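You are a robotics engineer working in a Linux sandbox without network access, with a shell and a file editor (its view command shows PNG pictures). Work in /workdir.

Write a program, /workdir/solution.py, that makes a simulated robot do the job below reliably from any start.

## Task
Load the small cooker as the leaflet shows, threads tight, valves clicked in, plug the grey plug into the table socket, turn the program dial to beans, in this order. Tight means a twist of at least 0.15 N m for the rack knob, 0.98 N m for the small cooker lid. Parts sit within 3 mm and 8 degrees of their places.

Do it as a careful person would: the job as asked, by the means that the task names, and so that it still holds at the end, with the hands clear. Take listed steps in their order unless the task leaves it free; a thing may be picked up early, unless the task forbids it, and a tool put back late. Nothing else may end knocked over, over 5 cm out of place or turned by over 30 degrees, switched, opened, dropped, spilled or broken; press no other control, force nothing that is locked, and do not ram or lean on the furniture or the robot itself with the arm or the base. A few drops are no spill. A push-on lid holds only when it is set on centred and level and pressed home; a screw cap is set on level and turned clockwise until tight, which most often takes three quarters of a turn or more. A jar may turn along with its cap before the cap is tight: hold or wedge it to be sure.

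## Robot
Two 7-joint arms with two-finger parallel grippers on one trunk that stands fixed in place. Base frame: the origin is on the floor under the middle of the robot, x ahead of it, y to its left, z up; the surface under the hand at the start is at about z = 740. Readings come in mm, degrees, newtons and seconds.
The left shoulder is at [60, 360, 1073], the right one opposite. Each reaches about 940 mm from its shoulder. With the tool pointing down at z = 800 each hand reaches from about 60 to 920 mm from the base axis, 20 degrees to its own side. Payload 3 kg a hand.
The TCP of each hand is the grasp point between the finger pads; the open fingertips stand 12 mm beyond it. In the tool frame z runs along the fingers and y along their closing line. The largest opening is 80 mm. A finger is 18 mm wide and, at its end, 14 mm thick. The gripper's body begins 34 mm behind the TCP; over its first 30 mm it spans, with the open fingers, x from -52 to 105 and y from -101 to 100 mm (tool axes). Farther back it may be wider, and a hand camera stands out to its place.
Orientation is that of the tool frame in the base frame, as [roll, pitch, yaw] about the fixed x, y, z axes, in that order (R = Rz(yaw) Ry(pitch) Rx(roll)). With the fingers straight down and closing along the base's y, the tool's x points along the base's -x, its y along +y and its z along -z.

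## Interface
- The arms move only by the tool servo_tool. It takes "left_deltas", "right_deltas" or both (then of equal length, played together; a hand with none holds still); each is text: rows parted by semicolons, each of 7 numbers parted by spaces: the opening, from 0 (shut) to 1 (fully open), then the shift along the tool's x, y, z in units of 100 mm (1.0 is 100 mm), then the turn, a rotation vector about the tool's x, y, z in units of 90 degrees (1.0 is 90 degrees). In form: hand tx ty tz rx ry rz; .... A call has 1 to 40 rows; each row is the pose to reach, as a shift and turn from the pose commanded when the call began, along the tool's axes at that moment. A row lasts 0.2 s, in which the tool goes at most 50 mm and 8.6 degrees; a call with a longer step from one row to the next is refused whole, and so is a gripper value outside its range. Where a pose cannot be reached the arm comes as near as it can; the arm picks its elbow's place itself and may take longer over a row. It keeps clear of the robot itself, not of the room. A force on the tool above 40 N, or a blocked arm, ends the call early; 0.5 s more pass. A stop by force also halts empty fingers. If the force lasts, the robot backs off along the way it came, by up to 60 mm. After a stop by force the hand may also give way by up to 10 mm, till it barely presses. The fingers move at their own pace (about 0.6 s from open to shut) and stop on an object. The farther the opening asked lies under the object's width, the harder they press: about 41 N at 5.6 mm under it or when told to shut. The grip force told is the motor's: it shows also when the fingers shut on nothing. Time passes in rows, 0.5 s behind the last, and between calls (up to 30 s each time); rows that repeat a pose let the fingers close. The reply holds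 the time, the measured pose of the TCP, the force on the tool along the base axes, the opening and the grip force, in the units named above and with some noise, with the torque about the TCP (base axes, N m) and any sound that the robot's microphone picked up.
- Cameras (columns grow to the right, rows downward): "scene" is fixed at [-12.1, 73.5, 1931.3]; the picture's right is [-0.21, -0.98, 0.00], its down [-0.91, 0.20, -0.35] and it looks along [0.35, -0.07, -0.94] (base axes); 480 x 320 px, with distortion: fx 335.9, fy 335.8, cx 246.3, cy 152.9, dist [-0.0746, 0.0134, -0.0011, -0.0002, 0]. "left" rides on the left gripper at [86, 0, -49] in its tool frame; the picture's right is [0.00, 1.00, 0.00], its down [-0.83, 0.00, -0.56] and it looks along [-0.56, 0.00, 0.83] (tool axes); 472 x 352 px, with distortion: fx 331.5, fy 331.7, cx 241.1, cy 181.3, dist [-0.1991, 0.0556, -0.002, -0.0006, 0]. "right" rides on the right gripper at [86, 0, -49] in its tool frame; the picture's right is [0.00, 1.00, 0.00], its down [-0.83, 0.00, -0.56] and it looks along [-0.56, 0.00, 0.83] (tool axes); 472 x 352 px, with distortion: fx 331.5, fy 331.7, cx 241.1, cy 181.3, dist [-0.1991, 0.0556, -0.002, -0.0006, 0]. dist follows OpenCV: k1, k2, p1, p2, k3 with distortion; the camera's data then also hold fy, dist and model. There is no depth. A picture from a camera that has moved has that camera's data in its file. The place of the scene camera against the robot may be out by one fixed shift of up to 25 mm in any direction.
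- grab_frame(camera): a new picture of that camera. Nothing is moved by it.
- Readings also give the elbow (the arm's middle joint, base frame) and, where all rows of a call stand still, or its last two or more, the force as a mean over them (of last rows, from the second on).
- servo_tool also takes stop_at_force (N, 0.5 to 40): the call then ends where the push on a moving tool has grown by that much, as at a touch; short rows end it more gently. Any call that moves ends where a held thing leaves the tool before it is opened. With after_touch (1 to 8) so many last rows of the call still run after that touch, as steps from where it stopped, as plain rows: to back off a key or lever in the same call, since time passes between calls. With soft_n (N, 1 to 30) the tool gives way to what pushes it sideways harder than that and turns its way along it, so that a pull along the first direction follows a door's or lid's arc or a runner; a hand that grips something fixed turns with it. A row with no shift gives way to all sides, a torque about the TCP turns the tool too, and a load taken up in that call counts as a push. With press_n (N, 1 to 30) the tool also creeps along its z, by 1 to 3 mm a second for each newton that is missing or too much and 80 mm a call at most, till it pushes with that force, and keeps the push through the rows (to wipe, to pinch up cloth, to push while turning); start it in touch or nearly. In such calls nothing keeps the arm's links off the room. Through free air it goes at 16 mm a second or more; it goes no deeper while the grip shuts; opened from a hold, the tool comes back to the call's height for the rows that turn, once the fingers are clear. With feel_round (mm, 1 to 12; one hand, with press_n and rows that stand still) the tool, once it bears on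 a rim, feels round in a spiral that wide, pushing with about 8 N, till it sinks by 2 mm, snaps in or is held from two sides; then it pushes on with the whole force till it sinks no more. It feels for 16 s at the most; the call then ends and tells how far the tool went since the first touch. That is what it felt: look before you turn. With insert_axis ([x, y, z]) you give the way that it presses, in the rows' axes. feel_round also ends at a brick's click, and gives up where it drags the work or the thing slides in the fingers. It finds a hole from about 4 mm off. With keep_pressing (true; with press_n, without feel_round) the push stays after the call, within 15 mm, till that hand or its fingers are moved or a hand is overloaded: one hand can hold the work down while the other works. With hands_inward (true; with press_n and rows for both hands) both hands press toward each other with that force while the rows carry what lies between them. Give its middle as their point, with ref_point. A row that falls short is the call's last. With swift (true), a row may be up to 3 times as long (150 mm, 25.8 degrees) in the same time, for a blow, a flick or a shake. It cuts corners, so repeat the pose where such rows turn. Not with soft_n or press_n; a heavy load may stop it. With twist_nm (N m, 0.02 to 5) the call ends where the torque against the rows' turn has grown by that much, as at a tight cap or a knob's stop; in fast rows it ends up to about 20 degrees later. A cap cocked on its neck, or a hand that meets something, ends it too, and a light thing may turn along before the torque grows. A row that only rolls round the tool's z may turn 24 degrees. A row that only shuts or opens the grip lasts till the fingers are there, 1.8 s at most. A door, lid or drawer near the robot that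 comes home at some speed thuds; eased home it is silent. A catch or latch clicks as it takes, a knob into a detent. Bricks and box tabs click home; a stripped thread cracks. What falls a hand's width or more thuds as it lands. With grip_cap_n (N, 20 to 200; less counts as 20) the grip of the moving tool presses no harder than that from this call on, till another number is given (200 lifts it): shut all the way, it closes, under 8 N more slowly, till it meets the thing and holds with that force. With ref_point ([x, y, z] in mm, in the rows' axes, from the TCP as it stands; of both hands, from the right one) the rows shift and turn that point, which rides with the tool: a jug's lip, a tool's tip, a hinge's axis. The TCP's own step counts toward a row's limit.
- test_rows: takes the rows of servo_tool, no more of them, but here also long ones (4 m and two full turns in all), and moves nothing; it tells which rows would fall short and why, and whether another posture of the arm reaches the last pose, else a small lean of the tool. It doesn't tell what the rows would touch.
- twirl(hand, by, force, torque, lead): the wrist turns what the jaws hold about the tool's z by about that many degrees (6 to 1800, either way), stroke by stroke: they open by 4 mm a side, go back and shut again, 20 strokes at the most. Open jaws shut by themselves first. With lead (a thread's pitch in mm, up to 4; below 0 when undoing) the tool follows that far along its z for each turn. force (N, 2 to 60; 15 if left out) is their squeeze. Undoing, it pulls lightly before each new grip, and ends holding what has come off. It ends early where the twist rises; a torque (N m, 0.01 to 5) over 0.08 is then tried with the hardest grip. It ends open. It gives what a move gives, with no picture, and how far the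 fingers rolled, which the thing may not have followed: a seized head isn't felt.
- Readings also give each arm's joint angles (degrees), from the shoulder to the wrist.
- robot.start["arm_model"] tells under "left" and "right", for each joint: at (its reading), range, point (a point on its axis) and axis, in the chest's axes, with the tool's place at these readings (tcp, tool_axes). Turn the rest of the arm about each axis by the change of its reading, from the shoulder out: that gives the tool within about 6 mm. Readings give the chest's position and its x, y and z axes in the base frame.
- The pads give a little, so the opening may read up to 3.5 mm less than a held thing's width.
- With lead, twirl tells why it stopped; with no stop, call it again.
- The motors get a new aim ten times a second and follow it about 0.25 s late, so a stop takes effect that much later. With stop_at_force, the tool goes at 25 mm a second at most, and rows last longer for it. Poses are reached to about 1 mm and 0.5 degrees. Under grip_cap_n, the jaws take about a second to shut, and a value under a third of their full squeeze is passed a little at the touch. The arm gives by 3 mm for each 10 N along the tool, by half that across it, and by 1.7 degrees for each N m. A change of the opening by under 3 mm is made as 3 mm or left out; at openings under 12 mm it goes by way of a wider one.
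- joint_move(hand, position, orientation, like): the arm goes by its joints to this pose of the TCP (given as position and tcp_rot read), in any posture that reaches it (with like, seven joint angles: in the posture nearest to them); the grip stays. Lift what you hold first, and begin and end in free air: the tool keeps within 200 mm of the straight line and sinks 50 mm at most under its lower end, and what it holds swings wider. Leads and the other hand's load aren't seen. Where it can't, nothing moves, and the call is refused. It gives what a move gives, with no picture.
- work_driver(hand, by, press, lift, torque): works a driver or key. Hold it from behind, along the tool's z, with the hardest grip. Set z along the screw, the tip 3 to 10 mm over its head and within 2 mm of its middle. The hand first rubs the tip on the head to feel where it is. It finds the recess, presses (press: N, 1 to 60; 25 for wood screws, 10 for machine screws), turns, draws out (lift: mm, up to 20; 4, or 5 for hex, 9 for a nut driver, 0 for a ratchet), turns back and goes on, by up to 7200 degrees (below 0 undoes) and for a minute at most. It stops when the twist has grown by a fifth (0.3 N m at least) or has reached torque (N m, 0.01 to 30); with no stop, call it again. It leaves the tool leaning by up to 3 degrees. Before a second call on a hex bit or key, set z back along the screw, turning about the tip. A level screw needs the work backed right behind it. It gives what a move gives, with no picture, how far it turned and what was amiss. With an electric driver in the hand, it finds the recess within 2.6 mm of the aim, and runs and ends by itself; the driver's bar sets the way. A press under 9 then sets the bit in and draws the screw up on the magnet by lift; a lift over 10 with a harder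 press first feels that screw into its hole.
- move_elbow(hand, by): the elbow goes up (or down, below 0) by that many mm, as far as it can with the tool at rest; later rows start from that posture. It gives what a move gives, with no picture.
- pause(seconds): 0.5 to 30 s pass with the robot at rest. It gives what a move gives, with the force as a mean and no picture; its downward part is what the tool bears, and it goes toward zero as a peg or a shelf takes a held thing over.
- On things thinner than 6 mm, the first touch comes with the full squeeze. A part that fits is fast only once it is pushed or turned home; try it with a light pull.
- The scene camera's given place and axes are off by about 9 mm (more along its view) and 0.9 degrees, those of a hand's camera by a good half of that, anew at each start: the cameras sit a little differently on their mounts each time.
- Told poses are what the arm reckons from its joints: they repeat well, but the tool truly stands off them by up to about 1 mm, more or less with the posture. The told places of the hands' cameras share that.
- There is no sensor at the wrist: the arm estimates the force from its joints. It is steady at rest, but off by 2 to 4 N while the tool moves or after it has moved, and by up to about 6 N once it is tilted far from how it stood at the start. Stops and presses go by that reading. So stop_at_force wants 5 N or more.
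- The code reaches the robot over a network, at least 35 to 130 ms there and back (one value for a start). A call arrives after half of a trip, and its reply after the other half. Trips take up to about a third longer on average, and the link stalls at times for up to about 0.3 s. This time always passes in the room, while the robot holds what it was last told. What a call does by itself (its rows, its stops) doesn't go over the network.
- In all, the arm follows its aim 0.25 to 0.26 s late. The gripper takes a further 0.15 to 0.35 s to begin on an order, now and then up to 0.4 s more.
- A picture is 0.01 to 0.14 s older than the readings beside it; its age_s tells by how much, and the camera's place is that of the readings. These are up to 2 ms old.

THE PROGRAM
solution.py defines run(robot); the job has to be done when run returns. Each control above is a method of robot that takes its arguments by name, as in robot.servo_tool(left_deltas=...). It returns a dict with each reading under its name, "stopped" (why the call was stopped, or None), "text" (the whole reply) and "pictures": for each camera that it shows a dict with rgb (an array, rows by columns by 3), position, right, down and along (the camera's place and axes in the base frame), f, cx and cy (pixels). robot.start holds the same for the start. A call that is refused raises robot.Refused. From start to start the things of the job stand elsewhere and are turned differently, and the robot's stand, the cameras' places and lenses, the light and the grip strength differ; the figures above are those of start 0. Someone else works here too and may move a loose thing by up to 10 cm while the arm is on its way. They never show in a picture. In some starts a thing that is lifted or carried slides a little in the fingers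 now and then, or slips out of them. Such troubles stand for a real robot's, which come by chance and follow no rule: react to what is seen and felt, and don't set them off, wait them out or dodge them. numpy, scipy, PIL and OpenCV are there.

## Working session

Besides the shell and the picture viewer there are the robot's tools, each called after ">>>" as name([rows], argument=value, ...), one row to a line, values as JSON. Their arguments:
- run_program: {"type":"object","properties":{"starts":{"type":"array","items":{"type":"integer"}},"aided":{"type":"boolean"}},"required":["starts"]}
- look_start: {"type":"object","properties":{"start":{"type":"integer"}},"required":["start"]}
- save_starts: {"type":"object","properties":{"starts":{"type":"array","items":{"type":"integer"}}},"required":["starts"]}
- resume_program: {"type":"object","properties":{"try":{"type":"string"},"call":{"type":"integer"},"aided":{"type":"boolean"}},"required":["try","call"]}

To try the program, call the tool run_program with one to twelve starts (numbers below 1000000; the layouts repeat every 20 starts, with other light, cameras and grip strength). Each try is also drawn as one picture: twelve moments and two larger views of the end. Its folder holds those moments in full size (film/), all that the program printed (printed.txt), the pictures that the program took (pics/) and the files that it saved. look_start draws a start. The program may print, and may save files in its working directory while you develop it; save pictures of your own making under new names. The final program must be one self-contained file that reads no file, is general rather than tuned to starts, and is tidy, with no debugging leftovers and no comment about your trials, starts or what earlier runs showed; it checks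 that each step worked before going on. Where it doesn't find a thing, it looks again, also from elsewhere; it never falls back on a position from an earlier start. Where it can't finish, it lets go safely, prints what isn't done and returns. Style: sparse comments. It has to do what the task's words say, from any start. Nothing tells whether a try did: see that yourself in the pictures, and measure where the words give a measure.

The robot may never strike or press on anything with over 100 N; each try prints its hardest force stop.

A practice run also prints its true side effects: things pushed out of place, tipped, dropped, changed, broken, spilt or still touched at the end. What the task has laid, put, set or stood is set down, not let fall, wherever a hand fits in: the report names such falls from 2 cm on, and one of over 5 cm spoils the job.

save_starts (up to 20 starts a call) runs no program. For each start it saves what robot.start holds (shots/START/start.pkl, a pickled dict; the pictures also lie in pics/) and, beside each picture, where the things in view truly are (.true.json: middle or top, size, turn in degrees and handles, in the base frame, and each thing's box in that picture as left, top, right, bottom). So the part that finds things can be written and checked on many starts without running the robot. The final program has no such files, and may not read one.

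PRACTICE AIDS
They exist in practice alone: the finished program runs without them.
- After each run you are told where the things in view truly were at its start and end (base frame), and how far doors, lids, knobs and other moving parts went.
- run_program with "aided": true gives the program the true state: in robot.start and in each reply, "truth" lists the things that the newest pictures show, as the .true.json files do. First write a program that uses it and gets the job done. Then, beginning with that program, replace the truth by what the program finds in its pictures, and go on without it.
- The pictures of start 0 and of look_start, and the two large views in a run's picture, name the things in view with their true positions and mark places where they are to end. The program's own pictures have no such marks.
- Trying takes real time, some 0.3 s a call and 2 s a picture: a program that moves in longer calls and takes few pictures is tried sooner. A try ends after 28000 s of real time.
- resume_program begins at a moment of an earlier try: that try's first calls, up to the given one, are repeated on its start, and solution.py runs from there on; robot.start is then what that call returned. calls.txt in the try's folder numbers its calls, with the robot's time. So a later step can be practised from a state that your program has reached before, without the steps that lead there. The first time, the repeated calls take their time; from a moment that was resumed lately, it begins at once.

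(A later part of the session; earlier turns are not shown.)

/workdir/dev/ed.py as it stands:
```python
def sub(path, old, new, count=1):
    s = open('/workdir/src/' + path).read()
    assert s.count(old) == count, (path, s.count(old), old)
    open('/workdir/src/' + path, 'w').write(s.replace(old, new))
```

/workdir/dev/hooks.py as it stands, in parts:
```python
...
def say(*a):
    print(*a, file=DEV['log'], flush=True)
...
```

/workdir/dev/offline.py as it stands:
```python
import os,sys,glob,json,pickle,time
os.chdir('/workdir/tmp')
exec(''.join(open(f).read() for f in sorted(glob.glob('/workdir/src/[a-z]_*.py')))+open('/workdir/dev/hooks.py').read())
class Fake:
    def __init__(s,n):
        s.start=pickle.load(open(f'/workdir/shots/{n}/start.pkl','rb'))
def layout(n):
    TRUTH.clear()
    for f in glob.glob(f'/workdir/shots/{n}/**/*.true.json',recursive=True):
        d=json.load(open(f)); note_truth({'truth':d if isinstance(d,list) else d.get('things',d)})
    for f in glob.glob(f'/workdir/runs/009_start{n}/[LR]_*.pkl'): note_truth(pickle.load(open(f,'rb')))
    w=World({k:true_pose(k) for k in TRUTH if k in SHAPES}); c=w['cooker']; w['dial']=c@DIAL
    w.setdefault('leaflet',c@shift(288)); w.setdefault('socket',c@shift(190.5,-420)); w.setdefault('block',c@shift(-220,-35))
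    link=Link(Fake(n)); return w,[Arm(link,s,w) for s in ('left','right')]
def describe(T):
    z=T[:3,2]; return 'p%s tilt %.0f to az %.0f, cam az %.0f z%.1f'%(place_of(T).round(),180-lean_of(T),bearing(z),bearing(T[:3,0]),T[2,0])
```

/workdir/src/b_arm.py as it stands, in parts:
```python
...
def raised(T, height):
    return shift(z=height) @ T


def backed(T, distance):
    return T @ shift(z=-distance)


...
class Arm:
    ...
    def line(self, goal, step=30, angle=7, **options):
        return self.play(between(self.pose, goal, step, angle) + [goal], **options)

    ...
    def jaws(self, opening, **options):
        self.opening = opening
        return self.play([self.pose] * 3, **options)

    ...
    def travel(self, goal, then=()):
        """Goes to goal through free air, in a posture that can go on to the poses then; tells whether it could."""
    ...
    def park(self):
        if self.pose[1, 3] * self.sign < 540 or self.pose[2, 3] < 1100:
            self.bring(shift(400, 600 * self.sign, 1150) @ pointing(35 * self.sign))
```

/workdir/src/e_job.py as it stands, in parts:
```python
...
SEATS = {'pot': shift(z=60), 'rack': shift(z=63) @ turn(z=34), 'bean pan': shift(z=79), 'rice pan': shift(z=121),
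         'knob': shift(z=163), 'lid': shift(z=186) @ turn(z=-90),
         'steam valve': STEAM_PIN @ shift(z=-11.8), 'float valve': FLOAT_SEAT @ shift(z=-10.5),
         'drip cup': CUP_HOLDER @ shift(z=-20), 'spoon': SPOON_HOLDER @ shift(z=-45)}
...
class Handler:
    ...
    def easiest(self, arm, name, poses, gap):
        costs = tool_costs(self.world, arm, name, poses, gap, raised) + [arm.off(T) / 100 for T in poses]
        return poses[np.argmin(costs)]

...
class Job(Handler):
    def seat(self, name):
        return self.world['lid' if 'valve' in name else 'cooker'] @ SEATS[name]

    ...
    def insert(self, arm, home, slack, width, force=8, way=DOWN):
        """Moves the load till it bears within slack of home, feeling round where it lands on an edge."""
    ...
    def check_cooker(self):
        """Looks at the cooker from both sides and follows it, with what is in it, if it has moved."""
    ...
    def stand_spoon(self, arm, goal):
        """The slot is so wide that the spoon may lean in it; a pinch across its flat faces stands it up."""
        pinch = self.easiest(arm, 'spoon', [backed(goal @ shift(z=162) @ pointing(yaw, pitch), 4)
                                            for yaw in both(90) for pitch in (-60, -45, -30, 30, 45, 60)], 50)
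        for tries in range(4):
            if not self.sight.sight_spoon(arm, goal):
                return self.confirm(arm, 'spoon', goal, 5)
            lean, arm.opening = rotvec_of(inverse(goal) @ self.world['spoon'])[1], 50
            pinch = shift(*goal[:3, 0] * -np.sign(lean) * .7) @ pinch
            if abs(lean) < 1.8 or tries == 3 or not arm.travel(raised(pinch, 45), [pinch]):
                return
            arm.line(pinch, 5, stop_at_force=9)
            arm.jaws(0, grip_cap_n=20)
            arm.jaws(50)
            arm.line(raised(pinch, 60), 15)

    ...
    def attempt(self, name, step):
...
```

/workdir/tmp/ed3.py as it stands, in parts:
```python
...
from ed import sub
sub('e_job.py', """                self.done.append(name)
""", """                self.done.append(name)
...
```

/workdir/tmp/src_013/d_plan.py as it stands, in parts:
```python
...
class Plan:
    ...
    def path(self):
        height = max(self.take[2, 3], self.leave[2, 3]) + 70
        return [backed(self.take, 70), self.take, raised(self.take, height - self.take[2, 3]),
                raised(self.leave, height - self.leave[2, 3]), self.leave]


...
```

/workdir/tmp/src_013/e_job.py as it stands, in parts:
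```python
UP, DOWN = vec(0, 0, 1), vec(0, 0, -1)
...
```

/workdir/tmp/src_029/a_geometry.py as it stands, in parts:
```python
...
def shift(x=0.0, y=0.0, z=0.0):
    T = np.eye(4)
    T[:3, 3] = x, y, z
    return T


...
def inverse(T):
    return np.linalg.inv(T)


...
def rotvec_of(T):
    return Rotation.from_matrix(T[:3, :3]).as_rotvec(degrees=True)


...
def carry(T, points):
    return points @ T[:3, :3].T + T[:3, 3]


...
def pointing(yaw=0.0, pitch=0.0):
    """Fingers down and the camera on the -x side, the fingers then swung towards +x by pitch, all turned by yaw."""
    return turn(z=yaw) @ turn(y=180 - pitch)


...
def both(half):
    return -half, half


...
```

```bash
cd /workdir; cat src/c_picture.py; grep -n "^def \|^class \|^[A-Z]* *=" src/c_sight.py
```

```text
def ramp(values, zero, one):
    return np.clip((values - zero) / (one - zero), 0, 1)


def nudge(x):
    return shift(*x[:3]) @ turn(*x[3:])


def classify(rgb):
    """How well each pixel suits each of COLOURS and, last, the table's green."""
    smooth = cv2.GaussianBlur(rgb, (0, 0), .7)
    r, g, b = np.log(smooth + 12).transpose(2, 0, 1)
    light, green, warm = smooth.mean(2), g - (r + b) / 2, r - b
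    even = ramp(np.abs(warm), .4, .27)
    plain = even * ramp(np.abs(green), .14, .07)
    return np.dstack([0 * r, ramp(green, -.07, -.17) * ramp(warm, .25, .45), ramp(warm, -.25, -.4),
                      ramp(warm, .33, .48) * ramp(green, .05, .12),
                      ramp(warm, .25, .38) * ramp(np.abs(green - .04), .16, .1), plain * ramp(light, 60, 110),
                      plain * ramp(light, 18, 32) * ramp(light, 215, 175), plain * ramp(light, 200, 140), plain,
                      even * ramp(green, .07, .13)])


class Camera:
    """A hand's camera and how far it sits from where it is told to be."""

    def __init__(self):
        self.error, self.offset = np.zeros(6), np.eye(4)


class Picture:
    def __init__(self, shot, camera, tool, gap):
        self.camera, self.tool, self.gap = camera, tool, gap
        self.told = shift(*shot['position'])
        self.told[:3, :3] = Rotation.from_matrix(np.array([shot['right'], shot['down'], shot['along']]).T).as_matrix()
        self.focus, self.centre = vec(shot['f'], shot.get('fy', shot['f'])), vec(shot['cx'], shot['cy'])
        self.distortion = shot.get('dist', np.zeros(5))
        rgb = shot['rgb'].astype(np.float32)
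        self.image = cv2.GaussianBlur(np.sqrt(rgb * 255), (0, 0), .6)
        self.size = vec(*rgb.shape[1::-1])
        self.grains = {}
        self.paints = classify(rgb).astype(np.float16)
        self.fingers = [(tool @ turn(z=a) @ shift(y=gap / 2), box) for a in (0, 180)
                        for box in (Box(both(14), (-4, 19), (-10, 17)), Box(both(16), (-2, 32), (-40, -4)))]

    def grain(self, blur):
        """The direction of the edges round each pixel, as a doubled angle whose length tells how plain they are."""
        blur = round(max(blur, .7) * 2) / 2
        if blur not in self.grains:
            gx, gy = (cv2.Sobel(self.image, -1, dx, 1 - dx) / 8 for dx in (1, 0))
            xx, yy, xy = ((a * b).sum(2) for a, b in [(gx, gx), (gy, gy), (gx, gy)])
            tensor = np.dstack([xx - yy, 2 * xy, xx + yy]) / np.sqrt(1 + (xx + yy) / 100)[..., None]
            tensor = cv2.GaussianBlur(tensor, (0, 0), blur)
            self.grains[blur] = (tensor[..., :2] / (tensor[..., 2:] + 12 / max(1, blur))).astype(np.float16)
        return self.grains[blur]

    @property
    def pose(self):
        return self.told @ self.camera.offset

    @property
    def eye(self):
        return place_of(self.pose)

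    def scale(self, place):
        """Pixels per mm at the place."""
        return self.focus[0] / norm(place - self.eye)

    def project(self, points):
        """The pixels of the points, and which of them lie in the picture."""
        local = carry(inverse(self.pose), points)
        depth = np.maximum(local[..., 2], 1)
        x, y = local[..., 0] / depth, local[..., 1] / depth
        k1, k2, p1, p2, k3 = self.distortion
        square = x * x + y * y
        r = np.minimum(square, 1.4)
        scale = 1 + r * (k1 + r * (k2 + r * k3)) + 2 * (p1 * y + p2 * x)
        pixels = np.stack([x * scale + p2 * r, y * scale + p1 * r], -1) * self.focus + self.centre
        return pixels, (depth > 10) & (square < 1.4) & ((pixels > 2) & (pixels < self.size - 3)).all(-1)

    def read(self, layers, pixels):
        columns, rows = np.clip(np.rint(pixels), 0, self.size - 1).astype(int).T
        return layers[rows.T, columns.T].astype(np.float32)

    def shows(self, points, world):
        eye = self.eye
        return self.project(points)[1] & ~hidden(self.fingers, points, eye) & ~world.hides(points, eye)

    def facing(self, name, T):
        """The indices of the model's edge points and spots that the thing at T turns to the camera."""
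        model, eye = MODELS[name], carry(inverse(T), self.eye)
        edges, spots = map(np.flatnonzero, model.seen_from(eye))
        free = ~World({name: np.eye(4)}).hides(np.vstack([model.points[edges], model.spots[spots]]), eye)
        return edges[free[:len(edges)]], spots[free[len(edges):]]

    def features(self, name, T, world):
        """Those of them that the picture shows, and what share of the edge points that is."""
        model = MODELS[name]
        if not self.project(carry(T, model.points[::7]))[1].any():
            return [], [], 0
        edges, spots = self.facing(name, T)
        shown = self.shows(carry(T, np.vstack([model.points[edges], model.spots[spots]])), world.without(name))
        return edges[shown[:len(edges)]], spots[shown[len(edges):]], shown[:len(edges)].sum() / max(1, len(edges))

    def across(self, points, tangents):
        pixels, inside = self.project(points)
        along = unit(self.project(points + tangents * .1)[0] - pixels)
        return pixels, along[..., ::-1] * vec(1, -1), inside

    def rate(self, name, edges, spots, poses, blur):
        """How well the edges and the colours of the picture agree with the thing at each of the poses."""
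        model, R, t = MODELS[name], poses[:, :3, :3].transpose(0, 2, 1), poses[:, None, :3, 3]
        pixels, n, inside = self.across(model.points[edges] @ R + t, model.tangents[edges] @ R)
        grain = self.read(self.grain(blur), pixels)
        match = grain[..., 0] * (n[..., 0] ** 2 - n[..., 1] ** 2) + grain[..., 1] * 2 * n[..., 0] * n[..., 1]
        pixels, shown = self.project(model.spots[spots] @ R + t)
        paint = self.read(self.paints, pixels)[:, np.arange(len(spots)), model.colours[spots]]
        paint = ((paint * shown).sum(1) + .25) / (shown.sum(1) + .5)
        return (match * inside).sum(1) / (.8 * inside.sum(1) + .2 * len(edges) + 3) * paint

    def find_edges(self, points, tangents, reach):
        """The edge nearest to each point within reach pixels: its pixel, its normal and a weight."""
        pixels, n, _ = self.across(points, tangents)
        steps = np.arange(-reach - 1, reach + 1.01, .5)
        spread = pixels[:, None] + steps[:, None] * n[:, None]
        side = (n[:, ::-1] * vec(1, -1))[:, None]
        left, middle, right = (cv2.remap(self.image, (spread + k * side).astype(np.float32), None, cv2.INTER_CUBIC,
                                         borderMode=cv2.BORDER_REPLICATE) for k in (-1, 0, 1))
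        profile = (left + middle + right) / 3
        slope = norm(profile[:, 2:] - profile[:, :-2])
        before, here, after = slope[:, :-2], slope[:, 1:-1], slope[:, 2:]
        merit = np.sqrt(here) * np.exp(-.5 * (steps[2:-2] / reach) ** 2) * ((here >= after) & (here > before))
        i = np.arange(len(points)), merit.argmax(1)
        offset = steps[2:-2][i[1]] + .25 * (before - after)[i] / np.minimum((before + after - 2 * here)[i], -1e-6)
        return pixels + offset[:, None] * n, n, (merit[i] > 0) * ramp(here[i], 2.5, 12)


class Unknown:
    """A pose to be fitted, free to shift and turn in the given frame by about the given amounts."""

    def __init__(self, name, pose, freedom, frame=None):
        self.name, self.first, self.freedom = name, pose, vec(*freedom)
        self.frame = shift(*place_of(pose)) if frame is None else frame
        self.change = np.zeros(6)

    @property
    def pose(self):
        return self.frame @ nudge(self.change) @ inverse(self.frame) @ self.first


def leverage(frame, points, pulls):
    R = frame[:3, :3]
    return np.hstack([pulls @ R, np.radians(np.cross(points - frame[:3, 3], pulls) @ R)])


def adjust(sightings, world, reaches, cameras=(), seeming=None):
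    """Fits the unknowns of the (picture, unknown) pairs, and the errors of the cameras, to the pictures' edges.

    seeming tells where the thing seems to be in each picture while the cameras' errors are still unknown.
    """
    unknowns = list({id(unknown): unknown for _, unknown in sightings}.values())
    if not unknowns:
        return
    owners = unknowns + list(cameras)
    scale = np.concatenate([u.freedom for u in unknowns] + [vec(5, 5, 7, .5, .5, .5) for _ in cameras])
    values = [u.change for u in unknowns] + [camera.error for camera in cameras]
    for reach in reaches:
        found = []
        for picture, unknown in sightings:
            model, T = MODELS[unknown.name], seeming[picture] if seeming else unknown.pose
            edges = picture.features(unknown.name, T, world)[0]
            if len(edges) > 5:
                found.append((picture, unknown, model.points[edges], *picture.find_edges(
                    carry(T, model.points[edges]), model.tangents[edges] @ T[:3, :3].T, reach)))
        for _ in range(3):
            normal, side = np.eye(len(scale)), -np.concatenate(values) / np.where(scale, scale, 1)
            for picture, unknown, local, targets, n, weights in found:
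                points = carry(unknown.pose, local)
                pixels = picture.project(points + np.eye(4, 3, -1)[:, None] * .1)[0]
                pulls = ((pixels[1:] - pixels[0]) * n).sum(-1).T * 10
                miss = ((targets - pixels[0]) * n).sum(1)
                J = np.zeros((len(points), len(owners), 6))
                J[:, owners.index(unknown)] = leverage(unknown.frame, points, pulls)
                if picture.camera in cameras:
                    J[:, owners.index(picture.camera)] = -leverage(picture.pose, points, pulls)
                J = J.reshape(len(points), -1) * scale
                scatter = 6 if seeming else max(.4, reach / 4)
                weights = weights * min(2, 100 / len(points)) / (1 + (miss / scatter) ** 2)
                normal += J.T @ (J * weights[:, None])
                side += J.T @ (miss * weights)
            for value, step in zip(values, (np.linalg.solve(normal, side) * scale).reshape(-1, 6)):
                value += step
            for camera in cameras:
                camera.offset = nudge(camera.error)
3:class Habit:
12:def ring(radius, height, count):
17:def on_side(height, middle, lean=90):
21:def headed(headings, *rests):
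26:SIDES = {'knob': [on_side(15.3, 11)], 'steam valve': [on_side(13.5, 12)], 'float valve': [on_side(11.5, 12, 120)],
28:HEADSTAND = shift(z=23.6) @ turn(x=180)
30:HABITS = {
48:FALLEN = {**{name: headed(range(0, 180, 18), *sides) for name, sides in SIDES.items()},
50:GLIMPSE = .12  # the least share of a thing's edges that a picture has to show
55:def table_grid(pitch, near=None):
61:def table_outline(pictures):
74:def distinct(rated, count, spacing):
83:def bridging(name, places):
88:def scan(picture, name, places, rests, world):
112:def agreement(pictures, name, T, world, blur=0.0):
124:def fitted(pictures, name, T, world, reaches, freedom=FLAT, frame=None):
131:def respun(pictures, name, T, world):
137:def inland(outline, places):
141:def locate(pictures, name, world, outline, near=None, height=0.0, fallen=()):
162:def snapped(picture, name, T, world, span, freedom=FLAT):
172:def calibrate(pictures, cooker):
```

```bash
cd /workdir; grep -H "SPOON" runs/0[2]*/log.txt | sed 's/runs.//; s/.log.txt//' | cut -c1-150; cat dev/vlib.py
```

```text
025_start101:   SPOON True lean 0.1 [ 0.2 -0.8 84.1] true [-0.3 -1.5 85.4] 0
025_start85:   SPOON True lean 0.2 [-0.  -0.4 84.2] true [-0.7 -0.8 85.4] 0
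025_start86:   SPOON True lean 1.6 [ 1.6 -1.1 84.1] true [ 0.6 -0.8 85.4] 2
025_start87:   SPOON True lean -0.2 [ 0.2 -0.8 84.1] true [ 1.   0.3 85.4] 0
025_start90:   SPOON True lean -0.3 [-1.6 -0.6 84.8] true [-1.4 -0.3 85.4] 0
025_start94:   SPOON True lean -0.0 [ 0.7 -0.2 84.4] true [ 0.5 -0.4 85.4] 0
025_start95:   SPOON True lean -0.9 [-0.  -0.5 84.3] true [ 0.4  0.1 85.4] 0
025_start97:   SPOON True lean -0.1 [-0.4 -0.1 84.7] true [-1.1  0.5 85.4] 0
025_start98:   SPOON True lean -0.1 [-1.1 -0.7 84.6] true [-1.9 -0.4 85.4] 0
exec(open('/workdir/dev/offline.py').read())
np.set_printoptions(precision=2, suppress=True, linewidth=200)
def truth_world(truth, prior=None):
    TRUTH.clear(); note_truth({'truth':truth}); w=World()
    for k in TRUTH:
        if k in MODELS and k!='leaflet':
            w[k]=true_pose(k)
    return w
def load(f,cams):
    o=pickle.load(open(f,'rb')); side=o.get('side') or ('left' if os.path.basename(f)[0]=='L' else 'right'); pic=o['pic']
    if isinstance(o.get('pose'),np.ndarray): tool=o['pose']
    else:
        C=np.eye(4); C[:3,:3]=np.array([pic['right'],pic['down'],pic['along']]).T; C[:3,3]=pic['position']
        M=np.eye(4); M[:3,:3]=np.array([[0,1,0],[-.8266,0,-.5627],[-.5627,0,.8266]]).T; M[:3,3]=86,0,-49; tool=C@inverse(M)
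    p=Picture(pic,cams[side],tool,o.get('gap',80)); p.truth=o.get('truth') or []; p.file=f; p.side=side; p.rgb=pic["rgb"]; return p
def overlay(p,items,world,sc=2,gam=.7,crop=None):
    im=cv2.resize((255*(p.rgb[...,::-1]/255.)**gam).astype(np.uint8),None,fx=sc,fy=sc,interpolation=cv2.INTER_CUBIC); us=[]
    for name,T in items:
        e,s,_=p.features(name,T,world); m=MODELS[name]
        for u in p.project(carry(T,m.points[e]))[0]:
            cv2.circle(im,tuple(np.round((u+.5)*sc-.5).astype(int).tolist()),1,(255,0,255),-1); us.append((u+.5)*sc)
    if crop:
        us=np.array(us) if us else np.zeros((1,2)); im=cv2.getRectSubPix(im,crop,tuple(np.round((us.min(0)+us.max(0))/2).tolist()))
    im=np.ascontiguousarray(im[::-1,::-1]); cv2.putText(im,'/'.join(getattr(p,'file','').split('/')[-2:])[:-4],(3,12),0,.4,(0,255,255),1); return im
def sheet(L,cols,out='/workdir/tmp/m.png'):
    while len(L)%cols: L.append(L[0]*0)
    cv2.imwrite(out,np.vstack([np.hstack(L[i:i+cols]) for i in range(0,len(L),cols)]))
FLAT=(3,3,0,0,0,3)

def dataset(d):
    cams={'left':Camera(),'right':Camera()}; S=[]; shared={}; last=World()
    files=sorted(glob.glob(d+'/[LR]_*.pkl')+glob.glob(d+'/*_look.pkl')+glob.glob(d+'/*_over.pkl')*('009' not in d))
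    for f in files:
        p=load(f,cams); w=truth_world(p.truth)
        for k in list(w):
            t=TRUTH[k]
            if (k in('float valve','spoon') and 5<t['tilt']<85) or (k not in ('float valve','spoon','plug','dial','socket') and t.get('tilt',0)>2): del w[k]
            elif k=='float valve' and t['tilt']>60 and t['foot_top_z']!=[740,754]: del w[k]
        last.update(w); last['leaflet']=last['cooker']@shift(288) if 'cooker' in last else np.eye(4); p.world=World(last); p.items=[]
        for k,T in w.items():
            if k=='dial' and 'cooker' not in w: continue
            key=(k,)+tuple(T.round(1).ravel())
            up=T[2,3]>760 and k!='dial'
            u=shared.setdefault(key,Unknown(k,T,(1,1,.5*up,0,0,2) if k!='dial' else (1,1,1,1,0,0)))
            if p.features(k,T,p.world)[2]>.3: p.items.append(u); S.append((p,u))
    return cams,S
_features=Picture.features
Picture.features=lambda s,name,T,world:_features(s,name,T,getattr(s,'world',world))

def survey_set(d):
    cams={'left':Camera(),'right':Camera()}
    P=[load(f,cams) for f in sorted(glob.glob(d+'/*_[LR][oic][01].pkl'))]; w=World()
    for p in P: w.update(truth_world(p.truth))
    w['leaflet']=w['cooker']@shift(288); w['dial']=w['cooker']@DIAL@turn(x=-120)
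    return cams,P,w
SURVEYS=[d for d in sorted(glob.glob('/workdir/runs/01[23]_start*')) if len(glob.glob(d+'/*_L*.pkl'))>5]
def calibrated(d):
    cams,P,w=survey_set(d)
    for dd,errs,ww in pickle.load(open('/workdir/tmp/survey_fits.pkl','rb')):
        if dd==d:
            for k in cams: cams[k].error=errs[k].copy(); cams[k].offset=nudge(errs[k])
            return cams,P,World(ww)
def err(name,T,R):
    if T is None: return np.array([999,0])
    m=MODELS[name].middle; sym={'rack':120,'block':90,'drip cup':180}.get(name,360); a=bearing((T@inverse(R))[:3,0])
    if name in('pot','bean pan','rice pan','knob','steam valve'): a=0; m=m*vec(0,0,1)
    if name in('rack','block','drip cup'): m=m*vec(0,0,1)
    return np.array([norm(carry(T,m)-carry(R,m)),(a+sym/2)%sym-sym/2])
```

```bash
cd /workdir; export OMP_NUM_THREADS=1 OPENBLAS_NUM_THREADS=1; cp -r src tmp/src_031; python - <<'E'
import sys; sys.path.insert(0,'/workdir/dev')
from ed import sub
sub('e_job.py', """            lean, arm.opening = rotvec_of(inverse(goal) @ self.world['spoon'])[1], 50
            pinch = shift(*goal[:3, 0] * -np.sign(lean) * .7) @ pinch
            if abs(lean) < 1.8 or tries == 3 or not arm.travel(raised(pinch, 45), [pinch]):
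                return
""", """            aside, arm.opening = carry(inverse(goal) @ self.world['spoon'], UP * 130)[0], 50
            pinch = shift(*goal[:3, 0] * -np.sign(aside) * .7) @ pinch
            if abs(aside) < 2.4 or tries == 3 or not arm.travel(raised(pinch, 45), [pinch]):
                return
""")
E
cat > dev/spoontest.py <<'E'

def run(robot):
    DEV['log'] = open('log.txt', 'w'); DEV['t0'] = time.time()
    try:
        job = Job(robot); job.attempt('survey', job.sight.survey); DEV['step'] = 'spoon'
        for name in SEATS:
            job.world[name] = job.seat(name); job.done.append(name)
        job.check_cooker(); goal = job.seat('spoon')
        for arm, push in [(job.arms[1], 0), (job.arms[1], 1), (job.arms[1], -1), (job.arms[0], 1), (job.arms[0], -1), (job.arms[1], -1)]:
            say('ROUND', arm.side, push)
            if push:
                pinch = job.easiest(arm, 'spoon', [backed(goal @ shift(z=162) @ pointing(yaw, pitch), 4) for yaw in both(90) for pitch in (-60, -45, -30, 30, 45, 60)], 50)
                arm.partner.park(); arm.opening = 50
                if not arm.travel(raised(pinch, 45), [pinch]): say('NO WAY'); continue
                arm.line(pinch, 5); arm.jaws(18)
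                arm.line(shift(*goal[:3, 0] * push * 8) @ pinch, 2); arm.jaws(50); arm.line(raised(pinch, 60), 15)
            job.stand_spoon(arm, goal)
    except Exception: say(traceback.format_exc()); raise
E
dev/build.sh dev/hooks.py dev/spoontest.py; cat src/b_arm.py
```

```text
2329 solution.py


class Chain:
    """The kinematics of one arm, for many postures at once."""

    def __init__(self, model, chest, chest_axes):
        axes = np.array(chest_axes, float).T
        self.zero = np.array(model['at'], float)
        self.low, self.high = np.array(model['range'], float).T
        self.points = np.array(model['point']) @ axes.T + chest
        self.axes = unit(np.array(model['axis']) @ axes.T)
        self.cross = np.array([np.cross(np.eye(3), a) for a in self.axes])
        self.tcp = axes @ model['tcp'] + chest
        self.tool = Rotation.from_matrix(axes @ np.array(model['tool_axes']).T).as_matrix()

    def forward(self, q):
        angles = np.radians(q - self.zero)[..., None, None]
        R, t = np.tile(np.eye(3), (len(q), 1, 1)), np.zeros((len(q), 3))
        points, axes = [], []
        for i, K in enumerate(self.cross):
            points.append(R @ self.points[i] + t)
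            axes.append(R @ self.axes[i])
            R = R @ (np.eye(3) + np.sin(angles[:, i]) * K + (1 - np.cos(angles[:, i])) * (K @ K))
            t = points[-1] - R @ self.points[i]
        return R @ self.tcp + t, R @ self.tool, np.stack(points, 1), np.stack(axes, 1)

    def solve(self, goals, q, rounds):
        q = np.maximum(q, self.low + (0, 0, 0, 30, 0, 0, 0))  # start with the elbow bent the right way
        for _ in range(rounds):
            place, R, points, axes = self.forward(q)
            off = Rotation.from_matrix(goals[..., :3, :3] @ R.transpose(0, 2, 1)).as_rotvec()
            error = np.hstack([goals[..., :3, 3] - place, 300 * off])
            miss = norm(error)
            if miss.max() < 1:
                break
            J = np.concatenate([np.cross(axes, place[:, None] - points), 300 * axes], 2).transpose(0, 2, 1)
            error *= np.minimum(1, 150 / (miss + 1e-9))[:, None]
            free = np.ones_like(q)
            for _ in range(2):
                Jf = J * free[:, None]
                pull = np.linalg.solve(Jf @ Jf.transpose(0, 2, 1) + 300 * np.eye(6), error[..., None])
                step = np.degrees((Jf * pull).sum(1))
                free *= ~((q <= self.low) & (step < 0) | (q >= self.high) & (step > 0))
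            q = np.clip(q + step, self.low, self.high)
        return q, miss

    def seeds(self, goals):
        """A few postures to start from for each goal, elbow up."""
        heading = bearing(goals[:, :3, 3] - self.points[0]) * np.sign(self.axes[0, 2])
        middle = (self.low[6] + self.high[6]) / 2
        kinds = [(0, 0, 0, 110, 0, 70, middle + roll) for roll in (-110, 0, 110)]
        kinds += [(-35 * side, 25, 30 * side, 110, -70 * side * flip, 90, middle + roll)
                  for side in (-1, 1) for flip in (-1, 1) for roll in (-80, 80)]
        kinds += [(55 * side, -20, -75 * side, 150, -50 * side, 50, middle + roll)
                  for side in (-1, 1) for roll in (-80, 80)]
        q = np.tile(np.array(kinds, float), (len(goals), 1, 1))
        q[..., 0] += heading[:, None]
        return q

    def strain(self, q, world):
        """How awkward the postures are: near a joint's end, stretched out, or with a link near a thing."""
        margin = np.minimum(q - self.low, self.high - q)
        _, _, points, axes = self.forward(q)
        elbow, wrist = points[:, 3], points[:, 5]
        links = [wrist + axes[:, 5] * s for s in (-60, 0, 60)] + [wrist + (elbow - wrist) * f for f in (.3, .6, 1)]
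        room = world.room(np.stack(links, 1), far=130) - 70
        return (((20 / (margin + .5)) ** 2).clip(0, 200).sum(1) + 1000 * (margin[:, 3] < 3)
                + (np.maximum(0, 65 - margin[:, [0, 2]]) ** 2).sum(1) / 200 + (np.maximum(0, 50 - q[:, 3]) / 8) ** 2
                + (np.maximum(0, 40 - room) / 10) ** 3 + np.maximum(0, 1200 - elbow[:, 2]) / 100)

    def track(self, q, paths, world):
        """The worst strain met when each posture follows its own row of poses."""
        worst = np.zeros(len(q))
        for i in range(paths.shape[-3]):
            q, miss = self.solve(paths[..., i, :, :], q, 7)
            worst = np.maximum(worst, self.strain(q, world) + 1000 * (miss > 3))
        return worst

    def best_postures(self, paths, world, hints=None):
        """For each row of poses, the best posture to begin it in and the strain of following it."""
        seeds = self.seeds(paths[:, 0])
        if hints is not None:
            seeds = np.hstack([seeds, hints[:, None]])
        paths = np.repeat(paths, seeds.shape[1], 0)
        q, miss = self.solve(paths[:, 0], seeds.reshape(-1, 7), 22)
        strain, found = np.full(len(q), 1e4), miss < 3
        if found.any():
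            strain[found] = self.track(q[found], paths[found], world)
        strain = strain.reshape(seeds.shape[:2])
        return q.reshape(seeds.shape)[np.arange(len(seeds)), strain.argmin(1)], strain.min(1)


def stations(poses, step=130, angle=30):
    return [poses[0]] + [T for A, B in zip(poses, poses[1:]) for T in between(A, B, step, angle)]


def padded(paths):
    longest = max(map(len, paths))
    return np.array([path + path[-1:] * (longest - len(path)) for path in paths])


def whole_turns(A, B):
    """The whole turns about the upright that a wrist might add on its way from A to B."""
    return [spin for spin in (0, -1, 1) if abs(heading_change(A, B) + 360 * spin) < 310]


def upright_at(place, T):
    """The tool's pose at place that points straight down and keeps the heading of T."""
    return shift(*place) @ pointing(bearing(T[:3, 1]) - 90)


def raised(T, height):
    return shift(z=height) @ T


def backed(T, distance):
    return T @ shift(z=-distance)


def clicked(reply):
    heard = [line for line in reply['text'].split('\n') if line.startswith('heard')]
    return any(word in line for line in heard for word in ('snap', 'click'))


class Link:
    """The robot and its latest readings."""

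    def __init__(self, robot):
        self.robot, self.readings, self.clicks = robot, dict(robot.start), 0

    def call(self, control, **arguments):
        try:
            reply = getattr(self.robot, control)(**arguments)
        except self.robot.Refused as refusal:
            raise Failed('%s was refused: %s' % (control, refusal))
        self.readings.update(reply)
        self.clicks += clicked(reply)
        return reply


class Arm:
    def __init__(self, link, side, world):
        self.link, self.side, self.world = link, side, world
        self.sign = 1 if side == 'left' else -1
        start = link.readings
        self.chain = Chain(start['arm_model'][side], vec(*start['chest position']), start['chest axes'])
        self.opening = 80
        self.partner = self.load = self.in_hand = self.width = self.trail = None

    def reading(self, name):
        return np.array(self.link.readings['%s_%s' % (self.side, name)], float)

    @property
    def pose(self):
        T = shift(*self.reading('position'))
        T[:3, :3] = Rotation.from_euler('xyz', self.reading('tcp_rot'), degrees=True).as_matrix()
        return T

    @property
    def gap(self):
        return float(self.reading('finger_gap'))

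    @property
    def load_pose(self):
        return self.pose @ self.in_hand

    @property
    def holding(self):
        return self.load is not None and self.opening == 0 and self.gap > 1.5

    def grip_changed(self):
        """The lid's handle pries the fingers apart as it is twisted; no other load should."""
        change = self.gap - (self.width or self.gap)
        return change < -2 or change > 3 and self.load != 'lid'

    def rows(self, poses, unwrap=False):
        """With unwrap, turns go on past 180 degrees instead of changing sign."""
        rows, last = [], np.zeros(3)
        for T in inverse(self.pose) @ np.array(poses):
            turned = rotvec_of(T)
            last = min([turned, turned - 360 * unit(turned) * unwrap], key=lambda other: norm(other - last))
            rows.append([np.clip(self.opening / 80, 0, 1), *place_of(T) / 100, *last / 90])
        return {self.side + '_deltas': ';'.join(' '.join('%.5f' % v for v in row) for row in rows)}

    def play(self, poses, **options):
        while True:
            rows, poses = poses[:40], poses[40:]
            reply = self.link.call('servo_tool', **self.rows(rows), **options)
            if self.load and self.opening == 0 and ('left the tool' in reply['text'] or self.grip_changed()):
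                self.width = self.gap
                raise Failed('the %s slipped in the hand' % self.load)
            if reply['stopped'] or not poses or self.off(rows[-1]) > 20:
                return reply
            poses = between(self.pose, poses[0], 45, 8) + poses[1:]

    def line(self, goal, step=30, angle=7, **options):
        return self.play(between(self.pose, goal, step, angle) + [goal], **options)

    def off(self, goal):
        return apart(self.pose, goal)

    def go(self, goal, step=30):
        reply = self.line(goal, step)
        if not reply['stopped'] and self.off(goal) > 2:
            reply = self.line(goal, step)
        if reply['stopped'] or self.off(goal) > 5:
            raise Failed('the %s hand did not get there (%s)' % (self.side, reply['stopped'] or 'out of reach'))

    def touch(self, way, force=7):
        """Moves by way, the last of it slowly, till it meets something; tells whether it did."""
        start, goal = self.pose, shift(*way) @ self.pose
        near = shift(*unit(way) * max(0, norm(way) - 15)) @ start
        return bool(self.play(between(start, near, 5, 5) + between(near, goal, 2, 5), stop_at_force=force)['stopped'])

    def jaws(self, opening, **options):
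        self.opening = opening
        return self.play([self.pose] * 3, **options)

    def feel(self, way, force, width):
        """Feels round for the opening ahead and presses into it."""
        self.play([self.pose] * 5, press_n=force, feel_round=width, insert_axis=(way @ self.pose[:3, :3]).tolist())

    def press(self, way, force, rows=8):
        self.play([self.pose] * rows, press_n=force, insert_axis=(way @ self.pose[:3, :3]).tolist())

    def short_of(self, goal, way):
        return (place_of(goal) - place_of(self.pose)) @ way

    def points(self):
        points = hand_points(max(self.gap, self.opening))
        return np.vstack([points, carry(self.in_hand, part_points(self.load))]) if self.load else points

    def routes(self, goal):
        """The ways to goal that keep clear of the things, lowest first: up, across and down."""
        ends, points = (self.pose, goal), self.points()
        rooms = np.minimum(self.world.room_at(ends, points, floor=15), 12) - 3
        lowest = min(T[2, 3] for T in ends)
        if norm((ends[0] - goal)[:2, 3]) > 150:
            lowest = max(lowest, *(CRUISE + T[2, 3] - carry(T, points)[:, 2].min() for T in ends))
        for height, spin in itertools.product(np.arange(lowest, max(lowest + 1, 1300), 40), whole_turns(*ends)):
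            A, B = (raised(T, max(0, height - T[2, 3])) for T in ends)
            rows = between(ends[0], A, 45, 8) + between(A, B, 45, 8, spin) + between(B, goal, 45, 8)
            fine = np.array(stations([ends[0]] + rows, 23, 8))
            needed = [room + np.maximum(0, norm((fine - T)[:, :2, 3]) - 10) / 3 for room, T in zip(rooms, ends)]
            if (self.world.room_at(fine, points, floor=15) >= np.minimum(np.min(needed, 0), 25)).all():
                yield rows

    def reaches(self, poses):
        """Whether the robot reckons that the arm can follow the poses from its present posture."""
        poses = [poses[i] for i in np.unique(np.linspace(0, len(poses) - 1, 40).round().astype(int))]
        try:
            return 'fall short' not in self.link.call('test_rows', **self.rows(poses, True))['text']
        except Failed:
            return False

    def follow(self, goal, onward, limit=1000):
        """Takes the easiest route to goal that leaves the arm able to go on; tells whether there was one."""
        routes = list(itertools.islice(self.routes(goal), 6))
        if not routes:
            return False
        paths = padded([rows[1::2] + onward for rows in routes])
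        strain = self.chain.track(np.tile(self.reading('joint angles'), (len(paths), 1)), paths, self.world)
        for i in np.argsort(strain + [.1 * len(rows) for rows in routes])[:4]:
            if strain[i] < limit and self.reaches(routes[i] + onward):
                reply = self.play(routes[i] + [goal])
                if reply['stopped']:
                    raise Failed('the %s hand was stopped on its way (%s)' % (self.side, reply['stopped']))
                if 2 < self.off(goal) < 20:
                    self.line(goal)
                return self.off(goal) < 5
        return False

    def travel(self, goal, then=()):
        """Goes to goal through free air, in a posture that can go on to the poses then; tells whether it could."""
        onward = stations([goal, *then])
        best = 1000 if self.load else self.chain.best_postures(np.array([onward]), self.world)[1][0]
        for _ in range(3):
            if self.follow(goal, onward, min(best + 12, 1000)):
                return True
            if not self.ease():
                break
        if self.load not in ('pot', 'bean pan', 'rice pan') and self.rise():
            for high in self.high_poses(goal):
                if self.refold(stations([high, raised(goal, high[2, 3] - goal[2, 3]), goal]), onward) \
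                        and self.follow(goal, onward):
                    return True
        return self.follow(goal, onward, 2000)

    def strains(self, ends):
        """The strain after a short, straight move to each of the poses; it is high where a thing is in the way."""
        start, points = self.pose, self.points()
        needed = min(self.world.room_at([start], points, floor=15)[0], 12) - 3
        rooms = np.array([self.world.room_at(between(start, T, 18, 8), points, floor=15).min() for T in ends])
        q, miss = self.chain.solve(np.array(ends), np.tile(self.reading('joint angles'), (len(ends), 1)), 12)
        return self.chain.strain(q, self.world) + 1000 * (miss > 3) + 10 * np.maximum(0, needed - rooms)

    def ease(self):
        """Makes a short move that takes the arm out of an awkward posture; tells whether there was such a move."""
        start = self.pose
        righted = between(start, upright_at(place_of(start), start), 45, 25)[0]
        ends = [shift(*unit(vec(*way)) * 60) @ T for T in (start, righted)
                for way in itertools.product((0, -1, 1), (0, -1, 1), (0, 1))]
        strains = self.strains(ends)
        for i in np.argsort(strains)[:5]:
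            if strains[i] < strains[0] - 3 and self.reaches(between(start, ends[i], 18, 8)):
                return not self.line(ends[i], 18)['stopped']
        return False

    def high_poses(self, T):
        x, y, z = place_of(T)
        inward = vec(500, y / 2 + 120 * self.sign, 1190)
        return [put_at(T, vec(np.clip(x, 380, 520), y, max(z, 1190))), put_at(T, inward), upright_at(inward, T)]

    def rise(self):
        return self.pose[2, 3] > 1185 and self.pose[0, 3] < 530 \
            or any(self.follow(high, [high], 2000) for high in self.high_poses(self.pose))

    def refold(self, path, onward):
        """Goes by the joints to the start of the path, in the posture that suits it and the way onward best."""
        last = self.chain.best_postures(np.array([onward]), self.world)[0]
        for T in path[::-1]:
            last = self.chain.solve(T, last, 8)[0]
        like, strain = self.chain.best_postures(np.array([path + onward[1:]]), self.world, last)
        if strain[0] >= 1000:
            return False
        try:
            reply = self.link.call(
                'joint_move', hand=self.side, position=place_of(path[0]).tolist(), like=like[0].tolist(),
                orientation=Rotation.from_matrix(path[0][:3, :3]).as_euler('xyz', degrees=True).tolist())
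        except Failed:
            return False
        if reply['stopped']:
            raise Failed('the %s hand was stopped on its way (%s)' % (self.side, reply['stopped']))
        return True

    def bring(self, goal, then=()):
        if not self.travel(goal, then):
            raise Failed('the %s hand found no way there' % self.side)

    def park(self):
        if self.pose[1, 3] * self.sign < 540 or self.pose[2, 3] < 1100:
            self.bring(shift(400, 600 * self.sign, 1150) @ pointing(35 * self.sign))
```

>>> resume_program(try="031_start1210", call=363, aided=true)

```text
start 1210: the program crashed; ended at 1187 s after 249 calls; force stops 0; side effects: none; picture: runs/034_start1210/film.png
truly, at the start (base frame, mm): small inner pot middle [701.0, 232.0, 810.0], turned -89.0 degrees; pan rack middle [395.0, 171.0, 796.0], turned -106.0 degrees; bean pan middle [656.0, 464.0, 761.0], turned -124.0 degrees; rice pan middle [419.0, 387.0, 761.0], turned -4.0 degrees; drip cup middle [422.0, -60.0, 761.0], turned 172.0 degrees; rice spoon middle [478.0, -604.0, 747.0], turned -86.0 degrees; rack knob middle [407.0, -204.0, 751.0], turned 127.0 degrees; small cooker lid middle [447.0, -385.0, 786.0], turned 6.0 degrees; steam valve middle [418.0, 3.0, 752.0], turned 47.0 degrees; float valve middle [510.0, 139.0, 747.0], turned -178.0 degrees; grey plug middle [685.0, -494.0, 752.0], turned -90.0 degrees; table socket middle [792.0, -494.0, 787.0], turned -90.0 degrees; program dial middle [463.0, -74.0, 827.0], turned to 0.0 degrees (shut 0.0, open 210.0); small cooker middle [588.0, -76.0, 832.0], turned -90.0 degrees; leaflet middle [878.0, -74.0, 1033.0], turned -90.0 degrees; small cooker cord middle [677.0, -324.0, 748.0]
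truly, at the end (base frame, mm): drip cup middle [652.0, -191.0, 876.0], turned -152.0 degrees; rice spoon middle [528.0, 41.0, 910.0], turned 28.0 degrees; small cooker lid middle [590.0, -74.0, 972.0], turned -90.0 degrees; steam valve middle [646.0, -110.0, 986.0], turned -89.0 degrees; float valve middle [646.0, -34.0, 984.0], turned 61.0 degrees; grey plug middle [685.0, -494.0, 752.0], turned -90.0 degrees; table socket middle [792.0, -494.0, 787.0], turned -90.0 degrees; program dial middle [463.0, -74.0, 827.0], turned to 0.0 degrees (shut 0.0, open 210.0); small cooker middle [588.0, -76.0, 832.0], turned -90.0 degrees; leaflet middle [878.0, -74.0, 1033.0], turned -90.0 degrees
truly, parts that move: program dial turns from 0 (shut) to 210 (open) degrees: 0 at the start, 0 to 0 on the way, 0 at the end
retry survey the cooker was not found
Trying again, as the cooker was not found.
retry survey the cooker was not found
Trying again, as the cooker was not found.
retry survey the cooker was not found
Trying again, as the cooker was not found.
retry survey the cooker was not found
Trying again, as the cooker was not found.
retry survey the cooker was not found
Traceback (most recent call last):
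  File "solution.py", line 2316, in run
    job = Job(robot); job.attempt('survey', job.sight.survey); DEV['step'] = 'spoon'
                      ~~~~~~~~~~~^^^^^^^^^^^^^^^^^^^^^^^^^^^^
  File "solution.py", line 2242, in <lambda>
    old = getattr(cls, name); setattr(cls, name, lambda self, *a, **k: f(old, self, *a, **k))
                                                                       ~^^^^^^^^^^^^^^^^^^^^
  File "solution.py", line 2285, in _
    DEV['step'] = name; say('STEP', name, 'real %.0f cpu %.0f' % (time.time() - DEV['t0'], time.process_time())); old(s, name, step)
                                                                                                                  ~~~^^^^^^^^^^^^^^^
  File "solution.py", line 2166, in attempt
    return step()
  File "solution.py", line 2242, in <lambda>
    old = getattr(cls, name); setattr(cls, name, lambda self, *a, **k: f(old, self, *a, **k))
                                                                       ~^^^^^^^^^^^^^^^^^^^^
  File "solution.py", line 2251, in _
    t = time.time(); c = time.process_time(); old(s); DEV['fresh'] = set(TRUTH)
                                              ~~~^^^
  File "solution.py", line 1253, in survey
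    raise Failed('the cooker was not found')
<run_path>.Failed: the cooker was not found
```

```bash
cd /workdir; export OMP_NUM_THREADS=1 OPENBLAS_NUM_THREADS=1; cat dev/t51.py; ls runs/031_start1210/pics/*.png | head -22; cat runs/031_start1210/pics/409_right.json
```

```text
__name__='x'; exec(open('/workdir/dev/t46.py').read())
def survey_pics(run):
    nums=[int(os.path.basename(f)[:3]) for f in sorted(glob.glob('/workdir/runs/%s/0[0-5]*_surve.pkl'%run))]
    P,w,outline=pics(run,nums)
    import re
    m=re.search(r'SURVEY.*?array\(\[(.*?)\]\), array\(\[(.*?)\]',open('/workdir/runs/%s/log.txt'%run,errors='ignore').read())
    E={s:np.array([float(v) for v in g.split(',')]) for s,g in zip(('left','right'),m.groups())}
    for p in P: p.camera.error=E[p.side]; p.camera.offset=nudge(E[p.side])
    w=World(pickle.load(open('/workdir/runs/%s/survey.pkl'%run,'rb'))[0]); return P,w,outline
OLD=MODELS['leaflet']
NEW=Model(patch(both(213), (0, 332), 'plain', 10, LEAFLET @ FACING),
          brick((-96, 96), both(229), (143, 157), 'any', 10),
          *[brick((-86, 86), (y - 7, y + 7), (0, 143), 'wood', 8) for y in both(215)])
if len(sys.argv)==1:
    MODELS['leaflet']=NEW; L=[]
    for run in ('027_start11','027_start12'):
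        P,w,outline=survey_pics(run); T2=w['cooker']@shift(292)
        L+=[overlay(P[i],[('leaflet',T2)],w.without('leaflet'),1) for i in (1,2,5,6,10,12)]
    sheet(L,3)
runs/031_start1210/pics/000_left.png
runs/031_start1210/pics/000_right.png
runs/031_start1210/pics/000_scene.png
runs/031_start1210/pics/006_left.png
runs/031_start1210/pics/009_left.png
runs/031_start1210/pics/013_left.png
runs/031_start1210/pics/016_left.png
runs/031_start1210/pics/022_right.png
runs/031_start1210/pics/025_right.png
runs/031_start1210/pics/030_right.png
runs/031_start1210/pics/034_right.png
runs/031_start1210/pics/038_right.png
runs/031_start1210/pics/041_right.png
runs/031_start1210/pics/045_right.png
runs/031_start1210/pics/053_left.png
runs/031_start1210/pics/056_left.png
runs/031_start1210/pics/060_left.png
runs/031_start1210/pics/066_left.png
runs/031_start1210/pics/085_left.png
runs/031_start1210/pics/094_left.png
runs/031_start1210/pics/104_left.png
runs/031_start1210/pics/110_right.png
{"position": [440.0, -37.7, 1163.6], "right": [-0.6821, 0.7312, -0.0071], "down": [0.6598, 0.6196, 0.4253], "along": [0.3153, 0.2854, -0.905], "f": 331.5, "cx": 241.1, "cy": 181.3, "fy": 331.7, "dist": [-0.1991, 0.0556, -0.002, -0.0006, 0], "model": "radial", "age_s": 0.043}
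```

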